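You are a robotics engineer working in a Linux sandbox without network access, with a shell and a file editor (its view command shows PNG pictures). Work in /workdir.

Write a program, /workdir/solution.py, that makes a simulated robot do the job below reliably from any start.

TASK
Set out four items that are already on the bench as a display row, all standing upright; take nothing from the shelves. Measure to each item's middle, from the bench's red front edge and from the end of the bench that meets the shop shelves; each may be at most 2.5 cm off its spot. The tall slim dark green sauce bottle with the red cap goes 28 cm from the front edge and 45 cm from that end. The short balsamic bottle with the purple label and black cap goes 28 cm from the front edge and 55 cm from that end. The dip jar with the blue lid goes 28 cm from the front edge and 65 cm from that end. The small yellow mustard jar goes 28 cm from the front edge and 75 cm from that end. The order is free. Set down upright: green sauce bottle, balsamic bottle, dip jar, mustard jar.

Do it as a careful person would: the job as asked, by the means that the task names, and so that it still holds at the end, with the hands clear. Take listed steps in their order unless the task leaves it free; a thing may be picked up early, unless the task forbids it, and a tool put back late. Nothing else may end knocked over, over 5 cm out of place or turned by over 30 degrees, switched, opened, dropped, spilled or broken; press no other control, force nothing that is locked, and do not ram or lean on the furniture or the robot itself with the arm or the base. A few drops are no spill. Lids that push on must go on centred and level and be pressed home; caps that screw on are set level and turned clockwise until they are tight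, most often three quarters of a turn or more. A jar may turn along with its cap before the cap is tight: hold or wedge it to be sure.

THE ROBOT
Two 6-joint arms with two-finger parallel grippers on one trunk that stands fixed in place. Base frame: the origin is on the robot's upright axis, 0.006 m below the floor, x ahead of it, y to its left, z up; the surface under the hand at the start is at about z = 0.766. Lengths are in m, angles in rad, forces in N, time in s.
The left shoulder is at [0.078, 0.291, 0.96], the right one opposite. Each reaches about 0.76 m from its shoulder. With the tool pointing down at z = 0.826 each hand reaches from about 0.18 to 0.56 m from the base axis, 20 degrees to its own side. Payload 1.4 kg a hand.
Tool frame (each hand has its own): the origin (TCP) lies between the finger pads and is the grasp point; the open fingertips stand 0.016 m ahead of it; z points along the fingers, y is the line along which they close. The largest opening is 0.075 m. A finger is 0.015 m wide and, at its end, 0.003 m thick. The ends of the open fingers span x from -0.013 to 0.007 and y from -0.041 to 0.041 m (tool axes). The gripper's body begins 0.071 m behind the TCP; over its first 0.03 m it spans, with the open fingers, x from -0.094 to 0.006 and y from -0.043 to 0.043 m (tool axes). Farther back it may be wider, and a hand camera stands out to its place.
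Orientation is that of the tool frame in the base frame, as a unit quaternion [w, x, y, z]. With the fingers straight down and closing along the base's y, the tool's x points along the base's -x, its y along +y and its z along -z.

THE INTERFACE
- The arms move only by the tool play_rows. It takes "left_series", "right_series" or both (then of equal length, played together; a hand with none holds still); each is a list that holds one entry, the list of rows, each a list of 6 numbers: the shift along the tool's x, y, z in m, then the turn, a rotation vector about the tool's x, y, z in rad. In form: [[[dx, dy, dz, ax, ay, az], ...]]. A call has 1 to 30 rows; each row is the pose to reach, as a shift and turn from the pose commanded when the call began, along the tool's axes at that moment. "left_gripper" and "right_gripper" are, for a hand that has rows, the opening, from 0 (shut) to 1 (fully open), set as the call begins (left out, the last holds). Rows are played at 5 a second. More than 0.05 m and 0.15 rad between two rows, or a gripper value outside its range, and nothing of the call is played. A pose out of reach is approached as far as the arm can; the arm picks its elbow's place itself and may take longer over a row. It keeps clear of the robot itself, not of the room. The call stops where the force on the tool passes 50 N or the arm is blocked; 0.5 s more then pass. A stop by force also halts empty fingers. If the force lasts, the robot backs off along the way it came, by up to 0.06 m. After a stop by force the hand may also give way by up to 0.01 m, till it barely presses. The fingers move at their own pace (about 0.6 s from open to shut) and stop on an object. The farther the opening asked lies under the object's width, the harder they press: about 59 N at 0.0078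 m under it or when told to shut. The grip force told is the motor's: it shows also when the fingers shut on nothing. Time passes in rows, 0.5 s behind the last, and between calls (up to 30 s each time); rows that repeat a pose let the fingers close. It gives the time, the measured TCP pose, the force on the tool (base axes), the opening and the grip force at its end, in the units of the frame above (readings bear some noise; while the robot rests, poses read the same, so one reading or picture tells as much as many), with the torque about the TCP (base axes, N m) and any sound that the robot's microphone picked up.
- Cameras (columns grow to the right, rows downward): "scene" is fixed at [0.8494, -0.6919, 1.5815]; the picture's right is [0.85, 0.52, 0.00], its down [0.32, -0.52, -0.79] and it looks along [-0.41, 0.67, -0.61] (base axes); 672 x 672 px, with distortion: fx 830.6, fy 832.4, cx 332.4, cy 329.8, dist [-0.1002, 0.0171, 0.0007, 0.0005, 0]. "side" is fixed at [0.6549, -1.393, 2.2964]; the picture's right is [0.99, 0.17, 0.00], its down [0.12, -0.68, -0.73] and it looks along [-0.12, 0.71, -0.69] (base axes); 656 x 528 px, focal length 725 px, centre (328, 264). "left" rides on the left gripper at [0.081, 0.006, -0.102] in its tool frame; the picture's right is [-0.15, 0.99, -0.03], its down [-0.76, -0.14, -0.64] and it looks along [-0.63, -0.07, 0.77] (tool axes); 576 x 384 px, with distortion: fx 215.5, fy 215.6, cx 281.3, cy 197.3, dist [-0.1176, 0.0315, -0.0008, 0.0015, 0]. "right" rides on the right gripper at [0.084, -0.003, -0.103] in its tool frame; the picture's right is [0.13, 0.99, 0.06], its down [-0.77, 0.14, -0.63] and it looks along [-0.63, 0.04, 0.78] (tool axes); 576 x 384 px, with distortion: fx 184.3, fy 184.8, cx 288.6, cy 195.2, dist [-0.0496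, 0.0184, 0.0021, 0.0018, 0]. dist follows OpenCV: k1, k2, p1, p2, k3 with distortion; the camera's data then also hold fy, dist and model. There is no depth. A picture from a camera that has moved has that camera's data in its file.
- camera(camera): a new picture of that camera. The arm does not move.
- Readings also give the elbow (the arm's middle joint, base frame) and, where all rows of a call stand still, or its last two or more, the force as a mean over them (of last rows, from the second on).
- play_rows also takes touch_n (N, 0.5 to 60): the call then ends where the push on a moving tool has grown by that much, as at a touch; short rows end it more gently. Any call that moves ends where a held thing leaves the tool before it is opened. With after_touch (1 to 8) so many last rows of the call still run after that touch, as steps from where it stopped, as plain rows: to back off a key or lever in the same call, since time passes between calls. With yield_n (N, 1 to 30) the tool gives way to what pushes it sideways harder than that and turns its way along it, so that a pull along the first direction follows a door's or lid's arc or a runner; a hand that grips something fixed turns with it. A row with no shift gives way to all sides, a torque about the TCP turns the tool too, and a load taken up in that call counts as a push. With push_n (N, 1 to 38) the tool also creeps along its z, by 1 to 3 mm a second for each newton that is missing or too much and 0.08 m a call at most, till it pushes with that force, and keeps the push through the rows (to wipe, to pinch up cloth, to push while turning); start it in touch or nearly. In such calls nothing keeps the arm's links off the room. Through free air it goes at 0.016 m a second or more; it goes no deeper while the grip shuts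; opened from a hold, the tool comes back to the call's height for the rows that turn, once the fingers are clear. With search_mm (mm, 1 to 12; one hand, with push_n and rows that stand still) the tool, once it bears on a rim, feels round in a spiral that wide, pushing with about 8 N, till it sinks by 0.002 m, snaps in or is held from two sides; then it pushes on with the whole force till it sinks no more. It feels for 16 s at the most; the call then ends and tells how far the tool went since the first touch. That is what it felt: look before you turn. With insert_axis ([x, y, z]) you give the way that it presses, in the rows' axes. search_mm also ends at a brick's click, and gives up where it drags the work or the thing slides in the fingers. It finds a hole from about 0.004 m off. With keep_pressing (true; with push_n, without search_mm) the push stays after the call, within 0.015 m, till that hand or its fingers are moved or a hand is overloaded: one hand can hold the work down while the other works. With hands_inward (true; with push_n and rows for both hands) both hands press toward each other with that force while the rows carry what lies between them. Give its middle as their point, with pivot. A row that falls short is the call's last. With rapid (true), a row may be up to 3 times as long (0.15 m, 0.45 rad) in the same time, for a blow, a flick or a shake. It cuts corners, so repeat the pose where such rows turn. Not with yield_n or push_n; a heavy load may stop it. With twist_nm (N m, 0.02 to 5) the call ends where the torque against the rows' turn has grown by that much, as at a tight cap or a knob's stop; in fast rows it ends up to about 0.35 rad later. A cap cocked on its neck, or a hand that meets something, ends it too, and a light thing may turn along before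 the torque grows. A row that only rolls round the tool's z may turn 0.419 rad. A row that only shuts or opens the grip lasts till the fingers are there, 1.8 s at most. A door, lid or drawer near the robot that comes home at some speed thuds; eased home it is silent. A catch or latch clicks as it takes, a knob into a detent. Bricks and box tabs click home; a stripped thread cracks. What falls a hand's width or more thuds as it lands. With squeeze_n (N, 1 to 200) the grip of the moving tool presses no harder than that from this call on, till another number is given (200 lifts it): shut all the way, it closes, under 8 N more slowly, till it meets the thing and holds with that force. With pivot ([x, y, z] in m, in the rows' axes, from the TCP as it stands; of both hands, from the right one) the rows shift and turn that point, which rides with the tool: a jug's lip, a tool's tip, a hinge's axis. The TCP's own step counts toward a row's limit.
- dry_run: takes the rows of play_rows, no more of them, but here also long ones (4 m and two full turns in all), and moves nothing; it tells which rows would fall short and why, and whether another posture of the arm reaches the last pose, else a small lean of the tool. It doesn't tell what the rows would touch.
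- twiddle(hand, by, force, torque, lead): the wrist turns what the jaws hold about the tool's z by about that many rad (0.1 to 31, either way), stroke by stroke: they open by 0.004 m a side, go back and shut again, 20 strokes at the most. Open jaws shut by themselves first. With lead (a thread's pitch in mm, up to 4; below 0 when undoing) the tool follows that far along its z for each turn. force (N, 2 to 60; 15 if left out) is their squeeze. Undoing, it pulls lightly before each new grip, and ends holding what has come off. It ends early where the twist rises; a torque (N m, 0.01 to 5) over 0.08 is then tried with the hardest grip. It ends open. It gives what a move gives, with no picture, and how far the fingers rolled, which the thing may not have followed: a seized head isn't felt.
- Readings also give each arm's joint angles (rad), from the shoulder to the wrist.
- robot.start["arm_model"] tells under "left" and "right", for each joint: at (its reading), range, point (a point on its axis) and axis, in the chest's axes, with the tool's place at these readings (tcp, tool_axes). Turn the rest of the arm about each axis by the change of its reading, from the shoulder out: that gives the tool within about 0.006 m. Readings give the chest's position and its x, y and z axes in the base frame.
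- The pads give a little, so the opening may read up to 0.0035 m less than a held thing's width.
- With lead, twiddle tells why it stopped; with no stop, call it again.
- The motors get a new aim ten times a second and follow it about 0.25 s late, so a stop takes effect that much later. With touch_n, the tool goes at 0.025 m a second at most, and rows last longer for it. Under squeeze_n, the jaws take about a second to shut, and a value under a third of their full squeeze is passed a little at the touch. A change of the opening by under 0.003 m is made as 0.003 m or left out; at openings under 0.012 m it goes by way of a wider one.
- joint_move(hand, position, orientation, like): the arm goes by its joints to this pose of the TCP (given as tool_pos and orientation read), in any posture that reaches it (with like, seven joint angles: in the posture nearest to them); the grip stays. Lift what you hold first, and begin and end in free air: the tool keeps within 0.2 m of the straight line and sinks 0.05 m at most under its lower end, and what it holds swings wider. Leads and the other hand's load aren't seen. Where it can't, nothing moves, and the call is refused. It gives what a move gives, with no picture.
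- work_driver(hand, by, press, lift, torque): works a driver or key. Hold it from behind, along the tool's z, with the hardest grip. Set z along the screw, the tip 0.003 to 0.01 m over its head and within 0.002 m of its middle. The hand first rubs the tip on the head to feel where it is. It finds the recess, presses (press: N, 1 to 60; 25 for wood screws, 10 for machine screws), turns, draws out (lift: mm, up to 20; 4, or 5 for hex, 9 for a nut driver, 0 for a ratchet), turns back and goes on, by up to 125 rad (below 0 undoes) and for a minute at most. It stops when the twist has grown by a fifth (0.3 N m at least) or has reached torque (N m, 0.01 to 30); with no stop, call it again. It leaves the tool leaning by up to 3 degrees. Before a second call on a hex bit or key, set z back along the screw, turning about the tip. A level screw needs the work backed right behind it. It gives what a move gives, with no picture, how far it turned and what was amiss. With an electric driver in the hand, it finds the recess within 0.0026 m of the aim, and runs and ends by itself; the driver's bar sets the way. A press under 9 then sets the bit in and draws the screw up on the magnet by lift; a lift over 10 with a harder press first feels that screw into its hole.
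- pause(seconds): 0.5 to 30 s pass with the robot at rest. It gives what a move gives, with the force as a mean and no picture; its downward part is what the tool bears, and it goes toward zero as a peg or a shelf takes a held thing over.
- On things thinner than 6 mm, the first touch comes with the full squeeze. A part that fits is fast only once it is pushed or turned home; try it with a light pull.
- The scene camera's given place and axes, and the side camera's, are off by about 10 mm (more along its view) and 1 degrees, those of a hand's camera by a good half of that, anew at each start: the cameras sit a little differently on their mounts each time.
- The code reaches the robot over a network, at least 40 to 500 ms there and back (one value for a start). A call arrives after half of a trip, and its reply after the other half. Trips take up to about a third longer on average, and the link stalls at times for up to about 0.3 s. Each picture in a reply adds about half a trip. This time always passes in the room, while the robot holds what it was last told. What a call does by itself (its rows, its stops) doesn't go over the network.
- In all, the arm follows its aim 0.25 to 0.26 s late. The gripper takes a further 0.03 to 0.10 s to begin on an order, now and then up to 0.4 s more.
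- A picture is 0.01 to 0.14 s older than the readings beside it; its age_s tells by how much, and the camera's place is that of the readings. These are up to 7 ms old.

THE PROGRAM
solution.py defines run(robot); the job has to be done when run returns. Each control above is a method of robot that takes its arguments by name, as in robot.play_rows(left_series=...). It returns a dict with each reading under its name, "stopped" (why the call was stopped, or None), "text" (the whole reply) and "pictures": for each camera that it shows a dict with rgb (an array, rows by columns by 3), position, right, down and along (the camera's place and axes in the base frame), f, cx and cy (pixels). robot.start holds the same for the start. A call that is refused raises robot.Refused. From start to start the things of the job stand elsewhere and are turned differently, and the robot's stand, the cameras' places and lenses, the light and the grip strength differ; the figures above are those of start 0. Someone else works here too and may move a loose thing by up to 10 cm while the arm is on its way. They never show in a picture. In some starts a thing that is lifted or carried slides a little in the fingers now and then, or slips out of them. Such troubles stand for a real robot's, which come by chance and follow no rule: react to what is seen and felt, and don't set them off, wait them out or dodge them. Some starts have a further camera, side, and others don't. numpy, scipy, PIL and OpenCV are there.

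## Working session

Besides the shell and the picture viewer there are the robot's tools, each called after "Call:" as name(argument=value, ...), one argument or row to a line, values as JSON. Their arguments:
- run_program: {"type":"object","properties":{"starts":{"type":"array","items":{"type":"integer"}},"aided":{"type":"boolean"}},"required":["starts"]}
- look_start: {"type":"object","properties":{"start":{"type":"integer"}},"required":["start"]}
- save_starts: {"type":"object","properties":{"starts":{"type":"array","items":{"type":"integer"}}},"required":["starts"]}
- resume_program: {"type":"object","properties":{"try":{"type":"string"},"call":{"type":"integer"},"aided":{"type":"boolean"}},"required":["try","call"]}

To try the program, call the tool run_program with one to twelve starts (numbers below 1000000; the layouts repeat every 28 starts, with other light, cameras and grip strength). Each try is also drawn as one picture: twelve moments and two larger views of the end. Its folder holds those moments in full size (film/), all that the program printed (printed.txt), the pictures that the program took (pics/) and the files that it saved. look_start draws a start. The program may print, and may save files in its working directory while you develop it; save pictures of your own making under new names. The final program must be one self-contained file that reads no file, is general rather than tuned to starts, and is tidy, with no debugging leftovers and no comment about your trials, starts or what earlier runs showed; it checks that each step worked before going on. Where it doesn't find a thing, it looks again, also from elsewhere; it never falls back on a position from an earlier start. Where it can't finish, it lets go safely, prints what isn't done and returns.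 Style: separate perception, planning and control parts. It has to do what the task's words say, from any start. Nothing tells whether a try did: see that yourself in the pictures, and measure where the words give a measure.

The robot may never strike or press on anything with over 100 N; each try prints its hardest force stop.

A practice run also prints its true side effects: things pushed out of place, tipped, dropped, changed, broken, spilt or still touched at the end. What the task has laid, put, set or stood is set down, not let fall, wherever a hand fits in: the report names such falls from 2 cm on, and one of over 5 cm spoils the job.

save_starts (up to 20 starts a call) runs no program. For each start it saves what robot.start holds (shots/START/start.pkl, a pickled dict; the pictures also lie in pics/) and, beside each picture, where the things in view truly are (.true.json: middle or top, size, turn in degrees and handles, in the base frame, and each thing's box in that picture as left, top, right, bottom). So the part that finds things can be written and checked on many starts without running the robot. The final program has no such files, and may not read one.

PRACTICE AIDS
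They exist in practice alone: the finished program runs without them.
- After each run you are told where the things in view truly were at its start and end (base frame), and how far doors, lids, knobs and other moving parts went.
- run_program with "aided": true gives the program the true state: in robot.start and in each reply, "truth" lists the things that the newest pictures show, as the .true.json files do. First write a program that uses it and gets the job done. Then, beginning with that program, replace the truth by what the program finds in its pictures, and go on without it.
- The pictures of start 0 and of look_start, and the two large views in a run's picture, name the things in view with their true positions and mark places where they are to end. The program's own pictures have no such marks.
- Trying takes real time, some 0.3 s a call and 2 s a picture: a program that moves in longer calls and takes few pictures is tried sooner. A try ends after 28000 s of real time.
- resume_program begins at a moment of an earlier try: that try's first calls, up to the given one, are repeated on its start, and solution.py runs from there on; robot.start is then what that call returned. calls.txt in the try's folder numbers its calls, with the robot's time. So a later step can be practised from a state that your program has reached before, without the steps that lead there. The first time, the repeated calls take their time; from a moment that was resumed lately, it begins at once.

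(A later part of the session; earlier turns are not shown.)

```bash
cd /workdir && cat util.py t1.py t3.py t5.py; ls runs runs/005_start5 runs/005_start5/pics | head -80; head -c 9000 runs/005_start5/trace.txt
```

```text
import pickle, json, glob, numpy as np, cv2
def load(s):
    return pickle.load(open(f'/workdir/shots/{s}/start.pkl','rb'))
def truth(s):
    T={}
    for f in glob.glob(f'/workdir/shots/{s}/pics/*.true.json'):
        for t in json.load(open(f))['things']:
            T[t['name']]=t
    return T
def montage(ims,cols,name,scale=1.0):
    h=max(i.shape[0] for i in ims); w=max(i.shape[1] for i in ims)
    rows=(len(ims)+cols-1)//cols
    M=np.zeros((rows*h,cols*w,3),np.uint8)
    for k,i in enumerate(ims):
        r,c=divmod(k,cols); M[r*h:r*h+i.shape[0],c*w:c*w+i.shape[1]]=i
    if scale!=1: M=cv2.resize(M,None,fx=scale,fy=scale,interpolation=cv2.INTER_AREA)
    cv2.imwrite(name,M[...,::-1])
from util import *; from sol import *; import time, sys
np.set_printoptions(precision=3,suppress=True,linewidth=200)
NAMES=['green chilli sauce bottle','balsamic bottle','burger dip jar','mustard jar']
def rp(r,h):
    w,x,y,z=r[h+'_orientation']; return pose(Rotation.from_quat([x,y,z,w]).as_matrix(),r[h+'_tool_pos'])
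def mkviews(d):
    V={}
    for c,p in d['pictures'].items():
        v=View(p,rp(d,c)[:3,3] if c in HANDS else None)
        parts=[]
        for h in HANDS:
            sh=hand_shape(d[h+'_gripper_width'],(0.082,0,-0.102))
            parts+=[carry_points(rp(d,h),q) for q in (sh[:-2] if h==c else sh)]
        v.cover(parts); v.parts=parts
        v.balance(grid(np.arange(.3,.58,.02),np.arange(-.3,.5,.02),[0.76])); V[c]=v
    return V
if __name__=='__main__':
  ims=[]
  for s in range(32):
    d=load(s);T=truth(s); t=time.time()
    if s==0:
        for h in HANDS:
            m=ArmModel(d,h); print(m.posture(rp(d,h)),d[h+'_elbow'],m.zeros,m.links,m.wrist_in_tool)
    out=''
    for c,v in mkviews(d).items():
        im=v.rgb.astype(np.uint8).copy()
        out+=' | '+c[:2]
        for it,n in zip(ITEMS,NAMES):
            f,sc=find_item(v,it,grid(np.arange(.2,.7,.01),np.arange(-.45,.55,.01),[.76]),{})
            out+=' %.2f/%-3d'%(sc,1000*length(f[:2]-T[n]['centre'][:2]))
            for u in v.project(outline(it,v.eye-f)[0]+f): cv2.circle(im,tuple(np.rint(u).astype(int)),1,(0,255,0),-1)
        fr=find_edge(v,np.array([.25,.1,.76]),0,.45,.12,.25,'reddish')
        en=find_edge(v,np.array([.42,.65,.76]),-np.pi/2,.17,.2,.3,None)
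        for e in (fr,en):
            out+=' %2d'%(0 if e is None else len(e))
            if e is not None:
                for u in v.project(e): cv2.circle(im,tuple(np.rint(u).astype(int)),2,(255,255,0),-1)
        cs,_=cv2.findContours(np.isfinite(v.robot_depth).astype(np.uint8),cv2.RETR_LIST,cv2.CHAIN_APPROX_NONE); cv2.drawContours(im,cs,-1,(0,255,255),1)
        ims.append(im)
    print(s,out,'%.1fs'%(time.time()-t))
  montage(ims[8:20],4,'pics/a.png',0.7)
from t1 import *
def draw(v,bench,feet,sight=(),k=1):
    im=cv2.resize(((v.rgb/255.)**0.7*255).astype(np.uint8),None,fx=k,fy=k,interpolation=cv2.INTER_CUBIC)
    def dots(U,c):
        for u in U:
            if abs(u).max()<3000: cv2.circle(im,tuple(np.rint((u+.5)*k-.5).astype(int)),1 if k>1 else 0,c,-1)
    for it,f in feet.items(): dots(v.project(outline(it,v.eye-f)[0]+f),(0,255,0))
    if bench:
        dots(v.project(bench.point(0,np.arange(0,1.2,.01))),(255,255,0)); dots(v.project(bench.point(np.arange(0,.4,.01),0)),(255,255,0))
    for s in sight:
        if s.view is v: dots(s.pixels,(255,0,255))
    cs,_=cv2.findContours((v.robot_depth<50).astype(np.uint8),cv2.RETR_LIST,cv2.CHAIN_APPROX_NONE); cv2.drawContours(im,[c*k for c in cs],-1,(0,255,255),1)
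    return im
def calviews(d):
    V=mkviews(d); M={}
    for h in HANDS:
        T=rp(d,h); m=find_mount_error([V[h]],[T]); M[h]=m
        v=View(d['pictures'][h],T[:3,3],T[:3,:3]@m); v.cover(V[h].parts); v.balance(grid(np.arange(.3,.58,.02),np.arange(-.3,.5,.02),[0.76])); V[h]=v
    return V,M
if __name__=='__main__':
  ims=[]; RES=[]
  for s in range(32):
    d=load(s);T=truth(s); t=time.time()
    V,M=calviews(d); views=list(V.values())
    bench,feet=survey(views)
    z=T['mustard jar']['foot_top_z'][0]
    tf={it:np.array([*T[n]['centre'][:2],z]) for it,n in zip(ITEMS,NAMES)}
    err=np.array([feet[it]-tf[it] for it in feet])*1000
    est=np.array([bench.measures(feet[it]) for it in feet])
    sg,off=survey.last
    if s in (2,3): ims+=[draw(v,bench,feet,sg) for v in views]
    b2=Bench(bench.corner.copy(),bench.heading); f2=dict(tf); b2.corner[2]=z
    b=T.get('stocking bench')
    adjust(sg,b2,f2,views,{},True,(3,1,1,.7,.7))
    print(s,len(feet),'mean err',err.mean(0).round(0),'rel',abs(err-err.mean(0)).max().round(1),'hd %.1f'%np.degrees(bench.heading),b and (b['yaw']+90,b2.measures(np.array(b['top']))),'goalerr',(1000*(bench.point(.28,.6)-b2.point(.28,.6))).round(0),'rot',*[np.degrees(V[h].shift[:3]).round(1) for h in HANDS],*[(1000*V[h].shift[3:]).round(0) for h in HANDS],'%.0fs'%(time.time()-t))
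    for q,o in zip(sg,off):
        if q.item:
            P=q.points+feet[q.item]; rad=unit(q.points*[1,1,0])
            g=np.sum((q.view.project(P+.001*rad)-q.view.project(P))*q.across,-1)
            RES+=[(ITEMS.index(q.item),p[2],-a/c,length(P[0]-q.view.eye)) for p,a,c in zip(q.points,o,g) if abs(c)>.4]
  montage(ims,4,'pics/a.png',0.7); np.save('res.npy',RES)
from t3 import *
def true_bench(top,yaw):
    b=Bench(np.array(top,float),np.radians(yaw+90)); b.corner=b.point(-.5175,-.797); return b
if __name__=='__main__':
  for s in [int(x) for x in sys.argv[1:]] or range(28):
    d=load(s);T=truth(s); b=T.get('stocking bench')
    if not b: continue
    bench=true_bench(b['top'],b['yaw'])
    feet={it:np.array([*T[n]['centre'][:2],b['top'][2]]) for it,n in zip(ITEMS,NAMES)}
    P=Planner({h:ArmModel(d,h) for h in HANDS},{h:(.082,0,-.102) for h in HANDS},bench)
    if s==0:
        print(len(P.shapes['left']),[[P.room(h,lookout_pose(l,h,.77),{}) for h in HANDS] for l in LOOKOUTS])
    pend=list(ITEMS); QUIET[0]=True; out=''; t=time.time()
    while pend:
        tr=P.next_transfer(pend,feet)
        if tr is None: out+=' NONE'; break
        g=tr.grip; oth=without(feet,g.item)
        rm=[]
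        for k in (0,2):
            feet[g.item]=tr.feet[k]
            r1,s1=P.room(g.hand,g.tool(tr.feet[k],tr.headings[k],np.linspace(0,.1,11)),oth)
            r2,s2=P.room(g.hand,densify(P.way_to_rest(g.hand,g.tool(tr.feet[k],tr.headings[k],.1),feet),.01,.1),feet)
            rm+=[r1.min(),r2.min()]; sl=min(s1.min(),s2.min(),sl if k else 9)
        r3,s3=P.room(g.hand,densify(g.tool(tr.feet+tr.lift*UP,tr.headings),.01,.1),oth)
        out+=' | %s %s %d g%d%s c%s s%.2f'%(g.item.name[:3],g.hand[0],np.degrees(g.lean),g.height*1000,'' if tr.lift<.02 else ' LIFT%.2f'%tr.lift,','.join('%d'%min(99,1000*x) for x in rm+[r3.min()]),min(sl,s3.min()))
        if length(tr.feet[2]-bench.spot(g.item))<.001: pend.remove(g.item)
    print(s,out,'%.0fs'%(time.time()-t))
runs:
003_start0
004_start14
005_start0
005_start5
006_start0

runs/005_start5:
calls.txt
film
film.png
log.pkl
pics
printed.txt
solution.py
trace.txt

runs/005_start5/pics:
000_left.json
000_left.png
000_right.json
000_right.png
000_scene.json
000_scene.png
000_side.json
000_side.png
002_left.json
002_left.png
003_right.json
003_right.png
006_left.json
006_left.png
007_right.json
007_right.png
008_scene.json
008_scene.png
009_side.json
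009_side.png
012_scene.json
012_scene.png
013_side.json
013_side.png
015_scene.json
015_scene.png
016_side.json
016_side.png
017_right.json
017_right.png
019_right.json
019_right.png
030_right.json
030_right.png
038_right.json
038_right.png
039_scene.json
039_scene.png
040_side.json
040_side.png
047_left.json
047_left.png
048_right.json
048_right.png
050_scene.json
050_scene.png
051_side.json
051_side.png
054_scene.json
054_scene.png
055_side.json
055_side.png
057_scene.json
057_scene.png
058_side.json
058_side.png
059_left.json
059_left.png
061_left.json
061_left.png
070_left.json
070_left.png
#1 t 3.000 {'left_gripper': 1.0, 'right_gripper': 1.0} left 12 [0.2874, 0.2015, 1.0388] F [-2.8, 0.9, -3.4] w 0.0749 0.0 right 12 [0.2916, -0.1182, 1.0393] F [2.6, 2.0, 1.5] w 0.0749 0.0 
      TRUE green chilli sauce bottle [0.405, 0.11, 0.864] tilt 0 foot 0.767 cap [0.405, 0.11, 0.955]
      TRUE balsamic bottle [0.398, 0.189, 0.834] tilt 0 foot 0.767 cap [0.398, 0.189, 0.893]
      TRUE burger dip jar [0.459, -0.18, 0.817] tilt 0 foot 0.767 cap [0.459, -0.18, 0.862]
      TRUE mustard jar [0.464, -0.038, 0.809] tilt 0 foot 0.767 cap [0.464, -0.038, 0.847]
#2 camera left
#3 camera right
#4 t 5.700 {'left_gripper': 1.0, 'right_gripper': 1.0} left 9 [0.2686, 0.4473, 1.031] F [-2.2, -1.8, -2.2] w 0.0749 0.0 right 9 [0.2713, -0.3619, 1.0312] F [-0.2, 0.6, 0.2] w 0.0749 0.1 
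#5 camera left
#6 camera right
#7 camera scene
#8 camera side
state [0.27  0.657 0.761] 1.560 [0.407 0.11 ] [0.4   0.189] [ 0.462 -0.182] [ 0.467 -0.039] bench [0.122 0.55 ] [0.117 0.471] [0.17  0.844] [0.178 0.701]
plan green sauce bottle 0.016 3.809 ('right', np.float64(65.0), np.float64(0.11408877297196678), array([69.804, 40.797, 46.168]), array([0.122, 0.55 , 0.195, 0.58 , 0.272, 0.45 ]))
way 0.086
#9 t 15.300 {} right 14 [0.3812, 0.0467, 1.0512] F [-3.4, -3.6, -1.9] w 0.0749 0.1 
   moved right left over [ 3.184  3.143 -0.717] [-0.078 -1.044  0.09 ]
#10 camera scene
#11 camera side
#12 t 18.700 {} right 5 [0.3872, 0.0538, 0.9599] F [1.5, 0.3, 1.9] w 0.0749 0.1 
   moved right left over [-2.816 -3.957 -7.919] [-0.552  0.404 -0.216]
#13 camera scene
#14 camera side
#15 camera right
close green sauce bottle score 0.756 off [0.012 0.036 0.   ]
   fit 0.418 67 [-1.322 -0.468  0.09 ] [-0.001 -0.003 -0.001] [0.006 0.013 0.   ]
#16 t 22.500 {} right 6 [0.3987, 0.0951, 0.9096] F [-2.2, -3.2, -0.2] w 0.0749 0.1 
   moved right left over [3.619 2.668 6.283] [ 0.542  0.25  -0.62 ]
#17 camera right
close green sauce bottle score 0.804 off [-0.001 -0.002  0.   ]
   fit 0.841 82 [ 1.004  0.171 -0.014] [-0.    -0.001 -0.005] [0.001 0.002 0.   ]
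#18 t 23.800 {} right 2 [0.3982, 0.0883, 0.9094] F [1.6, 1.1, -1.9] w 0.0749 0.2 
   moved right left over [-1.385 -3.285  6.787] [-0.132 -0.624  0.303]
#19 t 25.400 {} right 5 [0.4069, 0.1102, 0.8871] F [-4.1, -5.3, 1.0] w 0.0749 0.1 
   moved right left over [ 0.446  2.536 -7.378] [-0.136  0.38   0.248]
#20 t 26.400 {} right 2 [0.4071, 0.1122, 0.8781] F [-2.3, -2.4, -0.1] w 0.0749 0.0 
   moved right left over [0.246 0.536 1.622] [ 0.304 -0.1   -0.191]
#21 t 29.200 {'squeeze_n': 40.0, 'right_gripper': 0.0} right 6 [0.408, 0.1132, 0.8796] F [-2.06, -2.85, 0.47] w 0.0465 36.6 
      TRUE green chilli sauce bottle [0.406, 0.11, 0.864] tilt 0 foot 0.767 cap [0.406, 0.11, 0.955]
#22 t 30.600 {} right 4 [0.4063, 0.1114, 0.8809] F [0.3, -1.3, -3.2] w 0.0465 36.8 
      TRUE green chilli sauce bottle [0.404, 0.108, 0.865] tilt 2 foot 0.767 cap [0.406, 0.109, 0.956]
   moved right left over [ 1.7  1.8 14.7] [ 0.95  -1.084 -0.072]
#23 t 31.600 {} right 2 [0.4035, 0.1081, 0.8818] F [0.3, 0.9, -4.2] w 0.0465 36.8 
      TRUE green chilli sauce bottle [0.4, 0.104, 0.865] tilt 3 foot 0.767 cap [0.404, 0.107, 0.956]
   moved right left over [ 4.5  5.1 13.8] [ 1.906 -1.882  0.325]
#24 t 32.600 {} right 2 [0.4045, 0.109, 0.8875] F [0.4, -0.6, -4.8] w 0.0465 36.5 
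      TRUE green chilli sauce bottle [0.401, 0.105, 0.871] tilt 2 foot 0.773 cap [0.404, 0.108, 0.961]
   moved right left over [3.5 4.2 8.1] [ 1.539 -1.25   0.194]
#25 t 33.600 {} right 2 [0.4057, 0.1121, 0.8932] F [0.2, -0.4, -6.2] w 0.0465 36.4 
      TRUE green chilli sauce bottle [0.403, 0.109, 0.876] tilt 1 foot 0.779 cap [0.404, 0.11, 0.967]
   moved right left over [2.3 1.1 2.4] [ 0.488 -0.592 -0.118]
#26 camera right
#27 t 36.000 {} right 8 [0.4784, 0.0873, 0.9106] F [-6.4, -5.9, -2.4] w 0.0465 36.8 
      TRUE green chilli sauce bottle [0.475, 0.087, 0.895] tilt 2 foot 0.797 cap [0.474, 0.084, 0.986]
   moved right left over [  1.873  -4.949 -15.   ] [-1.383  0.991 -0.831]
#28 t 38.800 {} right 11 [0.5621, 0.2129, 0.907] F [-7.6, -8.5, -3.0] w 0.0465 36.1 
      TRUE green chilli sauce bottle [0.561, 0.21, 0.888] tilt 0 foot 0.791 cap [0.561, 0.21, 0.979]
   moved right left over [ -8.129   1.634 -11.4  ] [-0.026  0.247  0.727]
#29 t 39.800 {} right 2 [0.5553, 0.2139, 0.8844] F [-2.4, -4.1, -1.9] w 0.0465 36.7 
      TRUE green chilli sauce bottle [0.555, 0.211, 0.865] tilt 1 foot 0.767 cap [0.555, 0.211, 0.956]
   moved right left over [-1.329  0.634 11.2  ] [ 0.325 -0.2    0.236]
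#30 t 40.800 {} right 2 [0.5527, 0.2141, 0.8856] F [9.5, 9.9, -3.5] w 0.0465 36.8 
      TRUE green chilli sauce bottle [0.552, 0.211, 0.865] tilt 1 foot 0.767 cap [0.553, 0.212, 0.956]
   moved right left over [ 1.271  0.434 10.   ] [ 0.537 -0.814 -0.391]
#31 t 41.800 {} right 2 [0.5535, 0.2141, 0.8968] F [2.1, 0.6, -4.9] w 0.0465 36.2 
      TRUE green chilli sauce bottle [0.552, 0.211, 0.876] tilt 0 foot 0.779 cap [0.553, 0.212, 0.967]
   moved right left over [ 0.471  0.434 -1.2  ] [ 0.029 -0.091 -0.075]
#32 camera right
#33 camera scene
#34 camera side
#35 t 43.300 {'touch_n': 4} right 12 [0.549, 0.2097, 0.8831] F [-0.8, -1.1, -1.7] w 0.0465 36.7 STOP stopped in row 2 (right hand): the force on the tool changed by as much as was asked; the commanded pose now lies on the row's line, as far along as the tool got stopped in row 2 (right hand): the force on the tool changed by as much as was asked; the commanded pose now lies on the row's line, as far along as the tool got
      TRUE green chilli sauce bottle [0.547, 0.207, 0.865] tilt 2 foot 0.767 cap [0.549, 0.209, 0.956]
   down 0.003
#36 t 45.100 {'squeeze_n': 40.0, 'right_gripper': 0.7} right 3 [0.5505, 0.2109, 0.8862] F [-3.88, -4.27, -0.68] w 0.0525 0.0 
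      TRUE green chilli sauce bottle [0.544, 0.204, 0.864] tilt 0 foot 0.767 cap [0.544, 0.204, 0.955]
#37 t 46.900 {'squeeze_n': 40.0, 'right_gripper': 1.0} right 3 [0.5506, 0.2107, 0.886] F [2.99, 3.02, 0.35] w 0.0746 0.0 
#38 t 49.500 {} right 10 [0.5119, 0.1705, 0.9689] F [5.1, 4.5, -0.4] w 0.0746 0.0 
way 0.063
#39 t 54.400 {} right 21 [0.2673, -0.3598, 1.0366] F [0.4, 0.4, 0.9] w 0.0746 0.1 
#40 camera left
#41 camera right
#42 camera scene
#43 camera side
state [0.27  0.657 0.761] 1.560 [0.546 0.205] [0.4  0.19] [ 0.462 -0.182] [ 0.467 -0.039] bench [0.264 0.459] [0.117 0.471] [0.17  0.844] [0.178 0.701]
plan mustard jar 0.016 1.463 ('left', np.float64(45.0), 0.046, array([-39.782, -38.643, -37.503]), array([0.178, 0.701, 0.225, 0.725, 0.272, 0.75 ]))
way 0.112
#44 t 61.600 {} left 15 [0.4153, 0.0062, 1.0101] F [-2.9, 3.1, -1.9] w 0.0749 0.0 
   moved left left over [ 2.305 -3.958 -0.549] [ 0.026 -0.66  -0.067]
#45 camera scene
#46 camera side
#47 t 65.200 {} left 7 [0.4225, -0.0018, 0.8902] F [0.4, -0.2, 1.4] w 0.0749 0.2 
   moved left left over [-4.895  4.042 -6.308] [ 0.584  0.882 -0.045]
#48 camera scene
#49 camera side
#50 camera left
close mustard jar score 0.777 off [ 0.006 -0.011  0.   ]
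   fit 0.653 75 [0.726 0.022 0.229] [-0.     0.001 -0.003] [ 0.002 -0.005  0.   ]
#51 t 68.700 {} left 5 [0.4417, -0.0209, 0.8433] F [-5.8, 4.7, 1.5] w 0.0749 0.0 
   moved left left over [ 2.836 -4.609  5.573] [-0.946 -0.658  0.017]
#52 camera left
close mustard jar score 0.709 off [ 0.005 -0.015  0.   ]
   fit 0.728 81 [-0.812 -1.115  0.289] [-0.001  0.003 -0.001] [ 0.003 -0.01   0.   ]
#53 t 69.900 {} left 2 [0.4497, -0.0355, 0.8475] F [-3.3, 3.5, -0.4] w 0.0749 0.0 
   moved left left over [-2.319  2.786 -3.029] [0.813 0.893 0.067]
#54 t 71.700 {} left 6 [0.4681, -0.0515, 0.8068] F [-3.4, 3.5, 1.3] w 0.0749 0.1 
   moved left left over [ 1.694 -0.146  0.952] [-0.349 -0.494  0.091]
#55 t 74.600 {'squeeze_n': 40.0, 'left_gripper': 0.0} left 6 [0.468, -0.0516, 0.8069] F [-1.74, 1.88, 1.03] w 0.0517 36.0 
      TRUE mustard jar [0.465, -0.037, 0.809] tilt 0 foot 0.767 cap [0.465, -0.037, 0.847]
#56 t 76.000 {} left 4 [0.4672, -0.0499, 0.8079] F [2.9, -2.7, -4.7] w 0.0517 36.5 
      TRUE mustard jar [0.463, -0.036, 0.809] tilt 1 foot 0.767 cap [0.464, -0.036, 0.848]
   moved left left over [ 0.8 -1.7 15. ] [-0.74  -0.658 -0.064]
#57 t 77.000 {} left 2 [0.4611, -0.0452, 0.8097] F [2.4, -1.0, -4.6] w 0.0517 36.6 
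      TRUE mustard jar [0.457, -0.031, 0.811] tilt 3 foot 0.768 cap [0.459, -0.032, 0.849]
   moved left left over [ 6.9 -6.4 13.2] [-1.904 -2.045 -0.039]
#58 t 78.000 {} left 2 [0.4656, -0.049, 0.8234] F [2.4, -1.1, -3.9] w 0.0517 36.7 
      TRUE mustard jar [0.462, -0.034, 0.824] tilt 1 foot 0.782 cap [0.462, -0.035, 0.863]
   moved left left over [ 2.4 -2.6 -0.5] [-0.589 -0.555 -0.003]
#59 camera left
#60 t 79.800 {} left 5 [0.5146, -0.0676, 0.8385] F [-6.7, 4.5, -2.6] w 0.0517 36.6 
      TRUE mustard jar [0.509, -0.055, 0.839] tilt 2 foot 0.797 cap [0.508, -0.054, 0.878]
   moved left left over [ -0.027   5.479 -15.6  ] [1.313 1.363 0.045]
#61 t 81.400 {} left 5 [0.5633, -0.0876, 0.8258] F [-7.4, 5.3, -2.0] w 0.0517 36.5 
      TRUE mustard jar [0.558, -0.075, 0.826] tilt 0 foot 
```

View /workdir/start0/pics/000_scene.png

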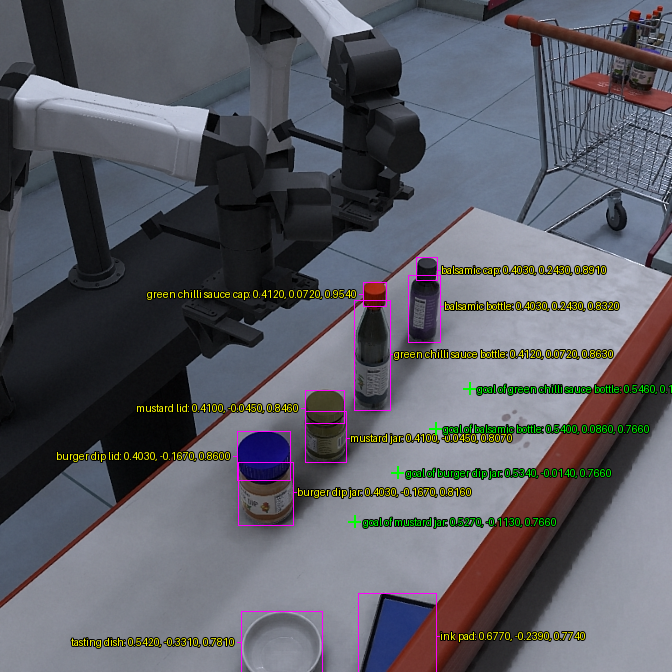

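```bash
cd /workdir && grep -n -E "close|fit|PRINT|plan|state" runs/005_start5/trace.txt | cut -c1-220 | head -120
```

```text
13:state [0.27  0.657 0.761] 1.560 [0.407 0.11 ] [0.4   0.189] [ 0.462 -0.182] [ 0.467 -0.039] bench [0.122 0.55 ] [0.117 0.471] [0.17  0.844] [0.178 0.701]
14:plan green sauce bottle 0.016 3.809 ('right', np.float64(65.0), np.float64(0.11408877297196678), array([69.804, 40.797, 46.168]), array([0.122, 0.55 , 0.195, 0.58 , 0.272, 0.45 ]))
25:close green sauce bottle score 0.756 off [0.012 0.036 0.   ]
26:   fit 0.418 67 [-1.322 -0.468  0.09 ] [-0.001 -0.003 -0.001] [0.006 0.013 0.   ]
30:close green sauce bottle score 0.804 off [-0.001 -0.002  0.   ]
31:   fit 0.841 82 [ 1.004  0.171 -0.014] [-0.    -0.001 -0.005] [0.001 0.002 0.   ]
84:state [0.27  0.657 0.761] 1.560 [0.546 0.205] [0.4  0.19] [ 0.462 -0.182] [ 0.467 -0.039] bench [0.264 0.459] [0.117 0.471] [0.17  0.844] [0.178 0.701]
85:plan mustard jar 0.016 1.463 ('left', np.float64(45.0), 0.046, array([-39.782, -38.643, -37.503]), array([0.178, 0.701, 0.225, 0.725, 0.272, 0.75 ]))
96:close mustard jar score 0.777 off [ 0.006 -0.011  0.   ]
97:   fit 0.653 75 [0.726 0.022 0.229] [-0.     0.001 -0.003] [ 0.002 -0.005  0.   ]
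101:close mustard jar score 0.709 off [ 0.005 -0.015  0.   ]
102:   fit 0.728 81 [-0.812 -1.115  0.289] [-0.001  0.003 -0.001] [ 0.003 -0.01   0.   ]
144:state [0.27  0.657 0.761] 1.560 [0.546 0.205] [0.4  0.19] [ 0.462 -0.182] [ 0.548 -0.066] bench [0.264 0.459] [0.117 0.471] [0.17  0.844] [0.259 0.73 ]
145:plan balsamic bottle 0.016 2.171 ('right', np.float64(55.0), np.float64(0.07230862590457691), array([55.25, 57.55, 59.85]), array([0.117, 0.471, 0.155, 0.509, 0.272, 0.55 ]))
156:close balsamic bottle score 0.689 off [0.005 0.011 0.   ]
157:   fit 0.864 88 [-3.397  2.732 -0.047] [ 0.001  0.001 -0.002] [-0.004 -0.004  0.   ]
161:close balsamic bottle score 0.389 off [0.001 0.004 0.   ]
162:PRINT Looking again, since the balsamic bottle is not where it was.
170:state [0.27  0.657 0.761] 1.560 [0.546 0.205] [0.4  0.19] [ 0.462 -0.182] [ 0.548 -0.065] bench [0.264 0.459] [0.117 0.471] [0.17  0.844] [0.259 0.73 ]
171:plan balsamic bottle 0.016 2.159 ('right', np.float64(55.0), np.float64(0.07230862590457691), array([55.249, 57.55 , 59.85 ]), array([0.117, 0.471, 0.155, 0.509, 0.272, 0.55 ]))
182:close balsamic bottle score 0.668 off [0.005 0.01  0.   ]
183:   fit 0.864 88 [-3.202  2.558 -0.031] [ 0.001  0.001 -0.002] [-0.003 -0.004  0.   ]
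187:close balsamic bottle score 0.381 off [0.002 0.005 0.   ]
188:PRINT Looking again, since the balsamic bottle is not where it was.
196:state [0.27  0.657 0.761] 1.560 [0.546 0.205] [0.4  0.19] [ 0.462 -0.182] [ 0.548 -0.065] bench [0.264 0.459] [0.117 0.471] [0.17  0.844] [0.259 0.73 ]
197:plan balsamic bottle 0.016 2.170 ('right', np.float64(55.0), np.float64(0.07230862590457691), array([55.247, 57.549, 59.85 ]), array([0.117, 0.471, 0.155, 0.509, 0.272, 0.55 ]))
208:close balsamic bottle score 0.632 off [0.005 0.009 0.   ]
209:   fit 0.791 86 [-3.531  2.92  -0.059] [ 0.001  0.001 -0.002] [-0.004 -0.004  0.   ]
213:close balsamic bottle score 0.391 off [-0.001  0.     0.   ]
214:PRINT Looking again, since the balsamic bottle is not where it was.
222:state [0.27  0.657 0.761] 1.560 [0.546 0.205] [0.4   0.189] [ 0.462 -0.182] [ 0.548 -0.066] bench [0.264 0.459] [0.117 0.471] [0.17  0.844] [0.259 0.73 ]
223:plan mustard jar 0.016 0.809 ('left', np.float64(45.0), 0.046, array([-36.827, -37.165, -37.503]), array([0.259, 0.73 , 0.265, 0.74 , 0.272, 0.75 ]))
234:close mustard jar score 0.823 off [ 0.009 -0.017  0.   ]
235:   fit 0.679 78 [ 0.405 -0.459  0.281] [-0.001  0.002 -0.006] [ 0.003 -0.008  0.   ]
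239:close mustard jar score 0.634 off [ 0.002 -0.016  0.   ]
240:   fit 0.711 76 [-0.329 -0.836  0.384] [-0.     0.003 -0.002] [ 0.001 -0.011  0.   ]
285:state [0.27  0.657 0.761] 1.560 [0.546 0.205] [0.4  0.19] [ 0.462 -0.182] [ 0.55  -0.064] bench [0.264 0.459] [0.117 0.471] [0.17  0.844] [0.26  0.728]
286:plan balsamic bottle 0.016 2.162 ('right', np.float64(55.0), np.float64(0.07230862590457691), array([55.25, 57.55, 59.85]), array([0.117, 0.471, 0.155, 0.509, 0.272, 0.55 ]))
297:close balsamic bottle score 0.671 off [0.006 0.009 0.   ]
298:   fit 0.818 88 [-3.319  2.742  0.036] [ 0.001  0.001 -0.002] [-0.003 -0.005  0.   ]
302:close balsamic bottle score 0.403 off [0.003 0.002 0.   ]
303:   fit 0.849 73 [0.435 0.341 0.039] [-0.    -0.    -0.005] [0.001 0.    0.   ]
345:state [0.27  0.657 0.761] 1.560 [0.546 0.205] [0.55  0.105] [ 0.462 -0.182] [ 0.55  -0.064] bench [0.263 0.459] [0.265 0.56 ] [0.17  0.844] [0.26  0.728]
346:plan mustard jar 0.016 0.813 ('left', np.float64(45.0), 0.046, array([-36.601, -37.052, -37.503]), array([0.26 , 0.728, 0.266, 0.739, 0.272, 0.75 ]))
357:close mustard jar score 0.808 off [ 0.006 -0.012  0.   ]
358:   fit 0.762 80 [1.662 2.02  0.348] [ 0.     0.001 -0.001] [-0.001 -0.004  0.   ]
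362:close mustard jar score 0.504 off [ 0.022 -0.04   0.   ]
363:   fit 0.808 78 [-0.632 -0.232  1.154] [-0.004  0.007 -0.001] [ 0.017 -0.03   0.   ]
364:PRINT Looking again, since the mustard jar is not where it was.
372:state [0.27  0.657 0.761] 1.560 [0.546 0.205] [0.55  0.105] [ 0.462 -0.182] [ 0.55  -0.064] bench [0.263 0.459] [0.265 0.56 ] [0.17  0.844] [0.261 0.728]
373:plan mustard jar 0.016 0.813 ('left', np.float64(45.0), 0.046, array([-36.59 , -37.047, -37.503]), array([0.261, 0.728, 0.266, 0.739, 0.272, 0.75 ]))
384:close mustard jar score 0.817 off [ 0.007 -0.013  0.   ]
385:   fit 0.787 80 [2.179 2.175 0.323] [ 0.     0.001 -0.   ] [-0.001 -0.004  0.   ]
389:close mustard jar score 0.606 off [ 0.015 -0.021  0.   ]
390:   fit 0.704 71 [0.994 0.895 0.228] [-0.001  0.003 -0.001] [ 0.006 -0.011  0.   ]
442:state [0.27  0.657 0.761] 1.560 [0.546 0.205] [0.55  0.105] [ 0.462 -0.182] [ 0.554 -0.066] bench [0.263 0.459] [0.265 0.56 ] [0.17  0.844] [0.265 0.731]
443:plan mustard jar 0.016 0.782 ('left', np.float64(45.0), 0.046, array([-36.521, -37.012, -37.503]), array([0.265, 0.731, 0.268, 0.74 , 0.272, 0.75 ]))
454:close mustard jar score 0.819 off [ 0.006 -0.013  0.   ]
455:   fit 0.785 79 [1.842 1.628 0.305] [ 0.     0.001 -0.001] [-0.001 -0.004  0.   ]
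459:close mustard jar score 0.507 off [ 0.021 -0.039  0.   ]
460:   fit 0.753 73 [3.923 0.125 0.394] [-0.004  0.007  0.002] [ 0.016 -0.027  0.   ]
461:PRINT Looking again, since the mustard jar is not where it was.
469:state [0.27  0.657 0.761] 1.560 [0.546 0.205] [0.55  0.105] [ 0.462 -0.182] [ 0.554 -0.066] bench [0.263 0.459] [0.265 0.56 ] [0.17  0.844] [0.265 0.73 ]
470:plan mustard jar 0.016 0.782 ('left', np.float64(45.0), 0.046, array([-36.514, -37.009, -37.503]), array([0.265, 0.73 , 0.268, 0.74 , 0.272, 0.75 ]))
481:close mustard jar score 0.826 off [ 0.009 -0.016  0.   ]
482:   fit 0.740 77 [0.726 0.529 0.357] [-0.     0.001 -0.004] [ 0.    -0.005  0.   ]
486:close mustard jar score 0.625 off [ 0.004 -0.015  0.   ]
487:   fit 0.687 83 [-0.192  1.358  0.47 ] [-0.     0.003 -0.001] [ 0.002 -0.011  0.   ]
533:state [0.27  0.657 0.761] 1.560 [0.546 0.205] [0.55  0.105] [ 0.462 -0.182] [ 0.555 -0.055] bench [0.263 0.459] [0.265 0.56 ] [0.17  0.844] [0.266 0.719]
534:plan mustard jar 0.016 0.868 ('left', np.float64(45.0), 0.046, array([-35.599, -36.551, -37.503]), array([0.266, 0.719, 0.269, 0.735, 0.272, 0.75 ]))
545:close mustard jar score 0.818 off [ 0.008 -0.015  0.   ]
546:   fit 0.704 81 [ 0.379 -0.271  0.302] [-0.001  0.002 -0.005] [ 0.004 -0.008  0.   ]
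550:close mustard jar score 0.594 off [ 0.002 -0.015  0.   ]
551:   fit 0.658 79 [-1.327 -0.509  0.329] [-0.     0.003 -0.002] [ 0.001 -0.011  0.   ]
595:state [0.27  0.657 0.761] 1.560 [0.546 0.205] [0.55  0.105] [ 0.462 -0.182] [ 0.554 -0.065] bench [0.263 0.459] [0.265 0.56 ] [0.17  0.844] [0.264 0.73 ]
596:plan mustard jar 0.016 0.788 ('left', np.float64(45.0), 0.046, array([-36.508, -37.006, -37.503]), array([0.264, 0.73 , 0.268, 0.74 , 0.272, 0.75 ]))
607:close mustard jar score 0.831 off [ 0.008 -0.015  0.   ]
608:   fit 0.738 80 [1.155 0.272 0.317] [-0.001  0.002 -0.005] [ 0.003 -0.007  0.   ]
612:close mustard jar score 0.629 off [ 0.005 -0.016  0.   ]
613:   fit 0.725 80 [-1.294 -1.289  0.348] [-0.001  0.003 -0.002] [ 0.002 -0.012  0.   ]
665:state [0.27  0.657 0.761] 1.560 [0.546 0.205] [0.55  0.105] [ 0.462 -0.182] [ 0.553 -0.066] bench [0.263 0.459] [0.265 0.56 ] [0.17  0.844] [0.264 0.73 ]
666:plan mustard jar 0.016 0.790 ('left', np.float64(45.0), 0.046, array([-36.541, -37.022, -37.503]), array([0.264, 0.73 , 0.268, 0.74 , 0.272, 0.75 ]))
677:close mustard jar score 0.821 off [ 0.007 -0.014  0.   ]
678:   fit 0.759 79 [1.831 2.702 0.365] [ 0.     0.001 -0.   ] [-0.001 -0.004  0.   ]
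682:close mustard jar score 0.516 off [ 0.022 -0.04   0.   ]
683:   fit 0.742 62 [0.442 0.737 0.718] [-0.004  0.007 -0.002] [ 0.015 -0.028  0.   ]
684:PRINT Looking again, since the mustard jar is not where it was.
692:state [0.27  0.657 0.761] 1.560 [0.546 0.205] [0.55  0.105] [ 0.462 -0.182] [ 0.553 -0.066] bench [0.263 0.459] [0.265 0.56 ] [0.17  0.844] [0.264 0.73 ]
693:plan mustard jar 0.016 0.790 ('left', np.float64(45.0), 0.046, array([-36.541, -37.022, -37.503]), array([0.264, 0.73 , 0.268, 0.74 , 0.272, 0.75 ]))
704:close mustard jar score 0.836 off [ 0.009 -0.015  0.   ]
705:   fit 0.810 79 [2.689 2.641 0.326] [0.    0.001 0.   ] [-0.001 -0.004  0.   ]
709:close mustard jar score 0.515 off [ 0.02 -0.04  0.  ]
710:   fit 0.812 64 [-0.158  0.504  0.727] [-0.003  0.007 -0.002] [ 0.014 -0.028  0.   ]
711:PRINT Looking again, since the mustard jar is not where it was.
719:state [0.27  0.657 0.761] 1.560 [0.546 0.205] [0.55  0.105] [ 0.462 -0.182] [ 0.553 -0.066] bench [0.263 0.459] [0.265 0.56 ] [0.17  0.844] [0.264 0.73 ]
720:plan mustard jar 0.016 0.790 ('left', np.float64(45.0), 0.046, array([-36.543, -37.023, -37.503]), array([0.264, 0.73 , 0.268, 0.74 , 0.272, 0.75 ]))
731:close mustard jar score 0.820 off [ 0.009 -0.015  0.   ]
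732:   fit 0.759 79 [-1.043 -1.467  0.405] [-0.001  0.002 -0.007] [ 0.003 -0.007  0.   ]
736:close mustard jar score 0.658 off [ 0.002 -0.013  0.   ]
737:   fit 0.571 77 [-1.719 -1.611  0.377] [-0.001  0.003 -0.002] [ 0.003 -0.011  0.   ]
782:PRINT {'green sauce bottle': np.float64(0.0125), 'balsamic bottle': np.float64(0.0117), 'dip jar': np.float64(0.2194), 'mustard jar': np.float64(0.0206)}
```

```bash
cd /workdir && cat runs/006_start0/trace.txt | cut -c1-200 | tail -90; cat solution.py | tail -80 | head -5; cat kin.py
```

```text
#1 t 28.200 {} right 5 [0.3949, -0.17, 0.8452] F [-0.2, -0.1, -5.4] w 0.0619 35.2 
      TRUE green chilli sauce bottle [0.412, 0.072, 0.863] tilt 0 foot 0.766 cap [0.412, 0.072, 0.954]
      TRUE balsamic bottle [0.403, 0.243, 0.832] tilt 0 foot 0.766 cap [0.403, 0.243, 0.891]
      TRUE burger dip jar [0.391, -0.17, 0.831] tilt 3 foot 0.779 cap [0.393, -0.169, 0.876]
      TRUE mustard jar [0.41, -0.045, 0.807] tilt 0 foot 0.766 cap [0.41, -0.045, 0.846]
EXP 28.200 [ 0.  0. 30.] meas-aim [ -9.9  -4.5 -13.7] [-1.   2.6 -0.2] [-0.2, -0.1, -5.4] [0.391, -0.17, 0.831] 3
#2 t 29.700 {} right 4 [0.3949, -0.17, 0.8452] F [0.26, 0.13, -5.25] w 0.0619 36.1 
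EXP 29.700 [ 0.  0. 30.] meas-aim [ -9.9  -4.5 -13.7] [-1.   2.6 -0.2] [-0.8, -0.2, -5.4] [0.391, -0.17, 0.831] 3
#3 t 31.200 {} right 4 [0.3949, -0.17, 0.8452] F [0.0, 0.07, -5.23] w 0.0619 35.2 
EXP 31.200 [ 0.  0. 30.] meas-aim [ -9.9  -4.5 -13.7] [-1.   2.6 -0.2] [0.7, 0.9, -4.9] [0.391, -0.17, 0.831] 3
#4 t 32.700 {} right 4 [0.3949, -0.17, 0.8452] F [-0.05, 0.29, -5.02] w 0.0619 35.0 
EXP 32.700 [ 0.  0. 30.] meas-aim [ -9.9  -4.5 -13.7] [-1.   2.6 -0.2] [1.0, 0.4, -4.8] [0.391, -0.17, 0.831] 3
#5 t 34.100 {} right 4 [0.3949, -0.17, 0.8452] F [0.1, 0.03, -5.08] w 0.0619 35.8 
EXP 34.100 [ 0.  0. 30.] meas-aim [ -9.9  -4.5 -13.7] [-1.   2.6 -0.2] [0.9, -0.6, -5.2] [0.391, -0.17, 0.831] 3
#6 t 36.800 {} right 10 [0.5175, -0.1473, 0.8499] F [-4.8, -0.5, -1.8] w 0.0619 35.6 
      TRUE burger dip jar [0.513, -0.145, 0.836] tilt 2 foot 0.784 cap [0.514, -0.145, 0.88]
EXP 36.800 [120.  20.  30.] meas-aim [-7.3 -1.8 -9. ] [-0.6  1.9 -0.4] [-4.8, -0.5, -1.8] [0.513, -0.145, 0.836] 2
#7 t 38.300 {} right 4 [0.5175, -0.1474, 0.85] F [-5.23, -0.96, -2.43] w 0.0619 35.4 
EXP 38.300 [120.  20.  30.] meas-aim [-7.3 -1.9 -8.9] [-0.6  1.9 -0.4] [-5.2, -0.7, -2.8] [0.513, -0.145, 0.836] 2
#8 t 39.800 {} right 4 [0.5175, -0.1474, 0.85] F [-5.0, -0.98, -2.44] w 0.0619 35.2 
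EXP 39.800 [120.  20.  30.] meas-aim [-7.3 -1.9 -8.9] [-0.6  1.9 -0.4] [-5.6, -1.9, -2.2] [0.513, -0.145, 0.836] 2
#9 t 41.500 {} right 5 [0.5177, -0.1476, 0.8395] F [0.3, 0.6, -0.7] w 0.0619 35.1 
      TRUE burger dip jar [0.513, -0.146, 0.826] tilt 2 foot 0.774 cap [0.515, -0.145, 0.87]
EXP 41.500 [120.  20.  15.] meas-aim [-7.1 -2.1 -4.4] [-0.6  1.9 -0.4] [0.3, 0.6, -0.7] [0.513, -0.146, 0.826] 2
#10 t 42.800 {} right 3 [0.5176, -0.1475, 0.8318] F [0.1, 0.2, -0.8] w 0.0619 35.4 
      TRUE burger dip jar [0.513, -0.146, 0.818] tilt 2 foot 0.766 cap [0.515, -0.145, 0.863]
EXP 42.800 [120.  20.   8.] meas-aim [-7.2 -2.  -5.1] [-0.6  2.  -0.4] [0.1, 0.2, -0.8] [0.513, -0.146, 0.818] 2
#11 t 44.000 {} right 3 [0.5188, -0.1471, 0.8303] F [0.0, 0.7, 0.6] w 0.0619 35.1 
      TRUE burger dip jar [0.514, -0.145, 0.816] tilt 2 foot 0.765 cap [0.516, -0.145, 0.861]
EXP 44.000 [120.  20.   4.] meas-aim [-6.  -1.6 -2.6] [-0.5  1.6 -0.3] [0.0, 0.7, 0.6] [0.514, -0.145, 0.816] 2
#12 t 45.300 {} right 3 [0.5223, -0.1455, 0.8297] F [-0.9, 1.2, 1.0] w 0.0619 35.5 
      TRUE burger dip jar [0.518, -0.144, 0.816] tilt 1 foot 0.765 cap [0.519, -0.144, 0.861]
EXP 45.300 [120.  20.   0.] meas-aim [-2.5  0.   0.8] [-0.2  0.8 -0.3] [-0.9, 1.2, 1.0] [0.518, -0.144, 0.816] 1
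#13 t 46.600 {} right 3 [0.5255, -0.1445, 0.8292] F [-1.3, 0.2, 1.7] w 0.0619 35.4 
      TRUE burger dip jar [0.522, -0.143, 0.816] tilt 0 foot 0.766 cap [0.522, -0.143, 0.86]
EXP 46.600 [120.  20.  -4.] meas-aim [0.7 1.  4.3] [ 0.  -0.1 -0.4] [-1.3, 0.2, 1.7] [0.522, -0.143, 0.816] 0
#14 t 47.900 {} right 3 [0.5269, -0.1444, 0.829] F [0.3, -0.1, 2.5] w 0.0619 35.4 
      TRUE burger dip jar [0.523, -0.142, 0.816] tilt 0 foot 0.766 cap [0.523, -0.143, 0.86]
EXP 47.900 [120.  20.  -8.] meas-aim [2.1 1.1 8.1] [ 0.2 -0.3 -0.3] [0.3, -0.1, 2.5] [0.523, -0.142, 0.816] 0
#15 t 49.100 {} right 3 [0.5291, -0.1438, 0.8286] F [-0.8, 0.6, 3.6] w 0.0619 35.5 
      TRUE burger dip jar [0.525, -0.142, 0.816] tilt 0 foot 0.765 cap [0.525, -0.142, 0.86]
EXP 49.100 [120.  20. -12.] meas-aim [ 4.3  1.7 11.7] [ 0.4 -0.9 -0.3] [-0.8, 0.6, 3.6] [0.525, -0.142, 0.816] 0
#16 t 50.300 {} right 2 [0.5291, -0.1438, 0.8286] F [-1.2, 0.13, 3.55] w 0.0619 35.4 
EXP 50.300 [120.  20. -12.] meas-aim [ 4.3  1.7 11.7] [ 0.4 -0.9 -0.3] [-0.4, -0.1, 3.4] [0.525, -0.142, 0.816] 0
#17 t 51.400 {} right 2 [0.5291, -0.1438, 0.8286] F [-0.84, 0.25, 3.68] w 0.0619 35.5 
EXP 51.400 [120.  20. -12.] meas-aim [ 4.3  1.7 11.7] [ 0.4 -0.9 -0.3] [-0.5, 0.0, 2.8] [0.525, -0.142, 0.816] 0
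#18 t 53.800 {} right 9 [0.5201, -0.1465, 0.8308] F [3.1, 1.5, -3.5] w 0.0619 35.2 
      TRUE burger dip jar [0.516, -0.145, 0.817] tilt 2 foot 0.765 cap [0.517, -0.144, 0.861]
EXP 53.800 [120.  20.  16.] meas-aim [ -4.7  -1.  -14.1] [-0.5  1.6 -0.3] [3.1, 1.5, -3.5] [0.516, -0.145, 0.817] 2
#19 t 55.300 {} right 4 [0.5201, -0.1467, 0.8306] F [-0.11, 0.17, -3.61] w 0.0619 35.2 
EXP 55.300 [120.  20.  16.] meas-aim [ -4.7  -1.2 -14.3] [-0.5  1.6 -0.3] [0.1, 0.2, -3.9] [0.516, -0.145, 0.817] 2
#20 t 56.800 {} right 4 [0.5201, -0.1467, 0.8306] F [-0.18, 0.12, -3.98] w 0.0619 35.0 
EXP 56.800 [120.  20.  16.] meas-aim [ -4.7  -1.2 -14.3] [-0.5  1.6 -0.3] [-0.5, -0.3, -2.9] [0.516, -0.145, 0.817] 2
#21 t 58.300 {} right 4 [0.5201, -0.1467, 0.8306] F [-0.24, 0.63, -3.54] w 0.0619 34.9 
EXP 58.300 [120.  20.  16.] meas-aim [ -4.7  -1.2 -14.3] [-0.5  1.6 -0.3] [-0.1, -0.4, -4.7] [0.516, -0.145, 0.817] 2
#22 t 60.400 {} right 7 [0.5259, -0.1447, 0.829] F [-0.1, -0.3, 0.8] w 0.0619 34.8 
      TRUE burger dip jar [0.522, -0.143, 0.816] tilt 0 foot 0.765 cap [0.522, -0.143, 0.86]
EXP 60.400 [120.  20.  -6.] meas-aim [1.1 0.8 6.1] [ 0.1 -0.1 -0.3] [-0.1, -0.3, 0.8] [0.522, -0.143, 0.816] 0
#23 t 62.500 {'right_gripper': 1.0} right 4 [0.5258, -0.1442, 0.8294] F [-0.12, -0.27, -0.23] w 0.0749 0.0 
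EXP 62.500 [120.  20.  -6.] meas-aim [1.  1.3 6.5] [ 0.1 -0.1 -0.2] [-0.7, 0.3, 0.3] [0.522, -0.143, 0.816] 0
#24 t 64.000 {} right 4 [0.5258, -0.1442, 0.8294] F [0.06, -0.07, 0.16] w 0.0749 0.0 
EXP 64.000 [120.  20.  -6.] meas-aim [1.  1.3 6.5] [ 0.1 -0.1 -0.2] [-0.8, -0.4, -0.4] [0.522, -0.143, 0.816] 0
#25 t 65.500 {} right 4 [0.5258, -0.1442, 0.8294] F [0.16, 0.0, -0.11] w 0.0749 0.1 
EXP 65.500 [120.  20.   0.] meas-aim [1.  1.3 0.5] [ 0.1 -0.1 -0.2] [-0.3, -0.6, -0.2] [0.522, -0.143, 0.816] 0
#26 t 68.200 {'right_gripper': 0.0} right 7 [0.5259, -0.1443, 0.8294] F [-1.01, -0.22, 0.13] w 0.0619 36.1 
EXP 68.200 [120.  20.   0.] meas-aim [1.1 1.2 0.5] [-0.1 -0.1 -0.1] [0.1, -0.2, -0.3] [0.522, -0.143, 0.816] 0
#27 t 72.500 {} right 18 [0.5196, -0.147, 0.8308] F [-0.4, 0.4, -2.8] w 0.0619 35.6 
      TRUE burger dip jar [0.515, -0.145, 0.816] tilt 2 foot 0.765 cap [0.516, -0.145, 0.861]
EXP 72.500 [120.  20.  16.] meas-aim [ -5.2  -1.5 -14.1] [-0.5  1.6 -0.1] [-0.4, 0.4, -2.8] [0.515, -0.145, 0.816] 2
#28 t 74.000 {} right 4 [0.5196, -0.147, 0.8308] F [-0.6, 0.28, -3.63] w 0.0619 35.9 
EXP 74.000 [120.  20.  16.] meas-aim [ -5.2  -1.5 -14.1] [-0.5  1.6 -0.1] [-1.1, 1.1, -3.0] [0.515, -0.145, 0.816] 2
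#29 t 75.500 {} right 4 [0.5196, -0.147, 0.8308] F [-0.54, 0.38, -3.95] w 0.0619 36.3 
EXP 75.500 [120.  20.  16.] meas-aim [ -5.2  -1.5 -14.1] [-0.5  1.6 -0.1] [-0.8, -0.2, -3.4] [0.515, -0.145, 0.816] 2
#30 t 77.000 {} right 4 [0.5196, -0.147, 0.8308] F [-0.55, 0.21, -3.67] w 0.0619 35.9 
EXP 77.000 [120.  20.  16.] meas-aim [ -5.2  -1.5 -14.1] [-0.5  1.6 -0.1] [0.0, 0.8, -4.6] [0.515, -0.145, 0.816] 2
    go([0, 0, 0.03])
    for _ in range(4): go([0, 0, 0.03], hold=3)
    go([0.12, 0.02, 0.03], 0.015)
    for _ in range(2): go([0.12, 0.02, 0.03], hold=3)
    for z in (0.015, 0.008, 0.004, 0, -0.004, -0.008, -0.012, -0.012, -0.012): go([0.12, 0.02, z], 0.004)
import numpy as np
from scipy.spatial.transform import Rotation as Rot

def unit(v):
    v = np.asarray(v, float)
    return v / np.linalg.norm(v, axis=-1, keepdims=True)

def turn(v):
    return Rot.from_rotvec(v).as_matrix()

def pose(R, p):
    T = np.eye(4); T[:3, :3] = R; T[:3, 3] = p
    return T

def tool_axes(heading, lean):
    c, s = np.cos(lean), np.sin(lean)
    return turn([0, 0, heading]) @ np.array([[-c, 0, s], [0, 1, 0], [-s, 0, -c]])

class Kin:
    J = [0, 1, 3, 4, 5, 6]
    def __init__(self, m, chest_p, chest_axes):
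        C = np.array(chest_axes, float).T
        self.q0 = np.array(m['at'])[self.J]
        self.lo, self.hi = np.array(m['range'])[self.J].T
        self.pt = np.array(m['point'])[self.J] @ C.T + chest_p
        self.ax = unit(np.array(m['axis'])[self.J] @ C.T)
        self.T0 = pose(Rot.from_matrix(C @ np.array(m['tool_axes']).T).as_matrix(), C @ m['tcp'] + chest_p)
    def fk(self, q):
        R, t = np.eye(3), np.zeros(3); pts = []; axs = []
        for Ri, p, a in zip(turn(self.ax * (q - self.q0)[:, None]), self.pt, self.ax):
            pts.append(R @ p + t); axs.append(R @ a)
            t = t + R @ (p - Ri @ p); R = R @ Ri
        return pose(R, t) @ self.T0, np.array(pts), np.array(axs)
    def ik(self, T, q):
        q = np.array(q, float)
        for _ in range(40):
            F, p, a = self.fk(q)
            e = np.r_[T[:3, 3] - F[:3, 3], 0.2 * Rot.from_matrix(T[:3, :3] @ F[:3, :3].T).as_rotvec()]
            if np.linalg.norm(e) < 3e-4: return q
            Jm = np.c_[np.cross(a, F[:3, 3] - p), 0.2 * a].T
            d = np.linalg.solve(Jm.T @ Jm + 1e-4 * np.eye(6), Jm.T @ e)
            q = np.clip(q + d * min(1, 0.5 / np.abs(d).max()), self.lo, self.hi)
        return None
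```

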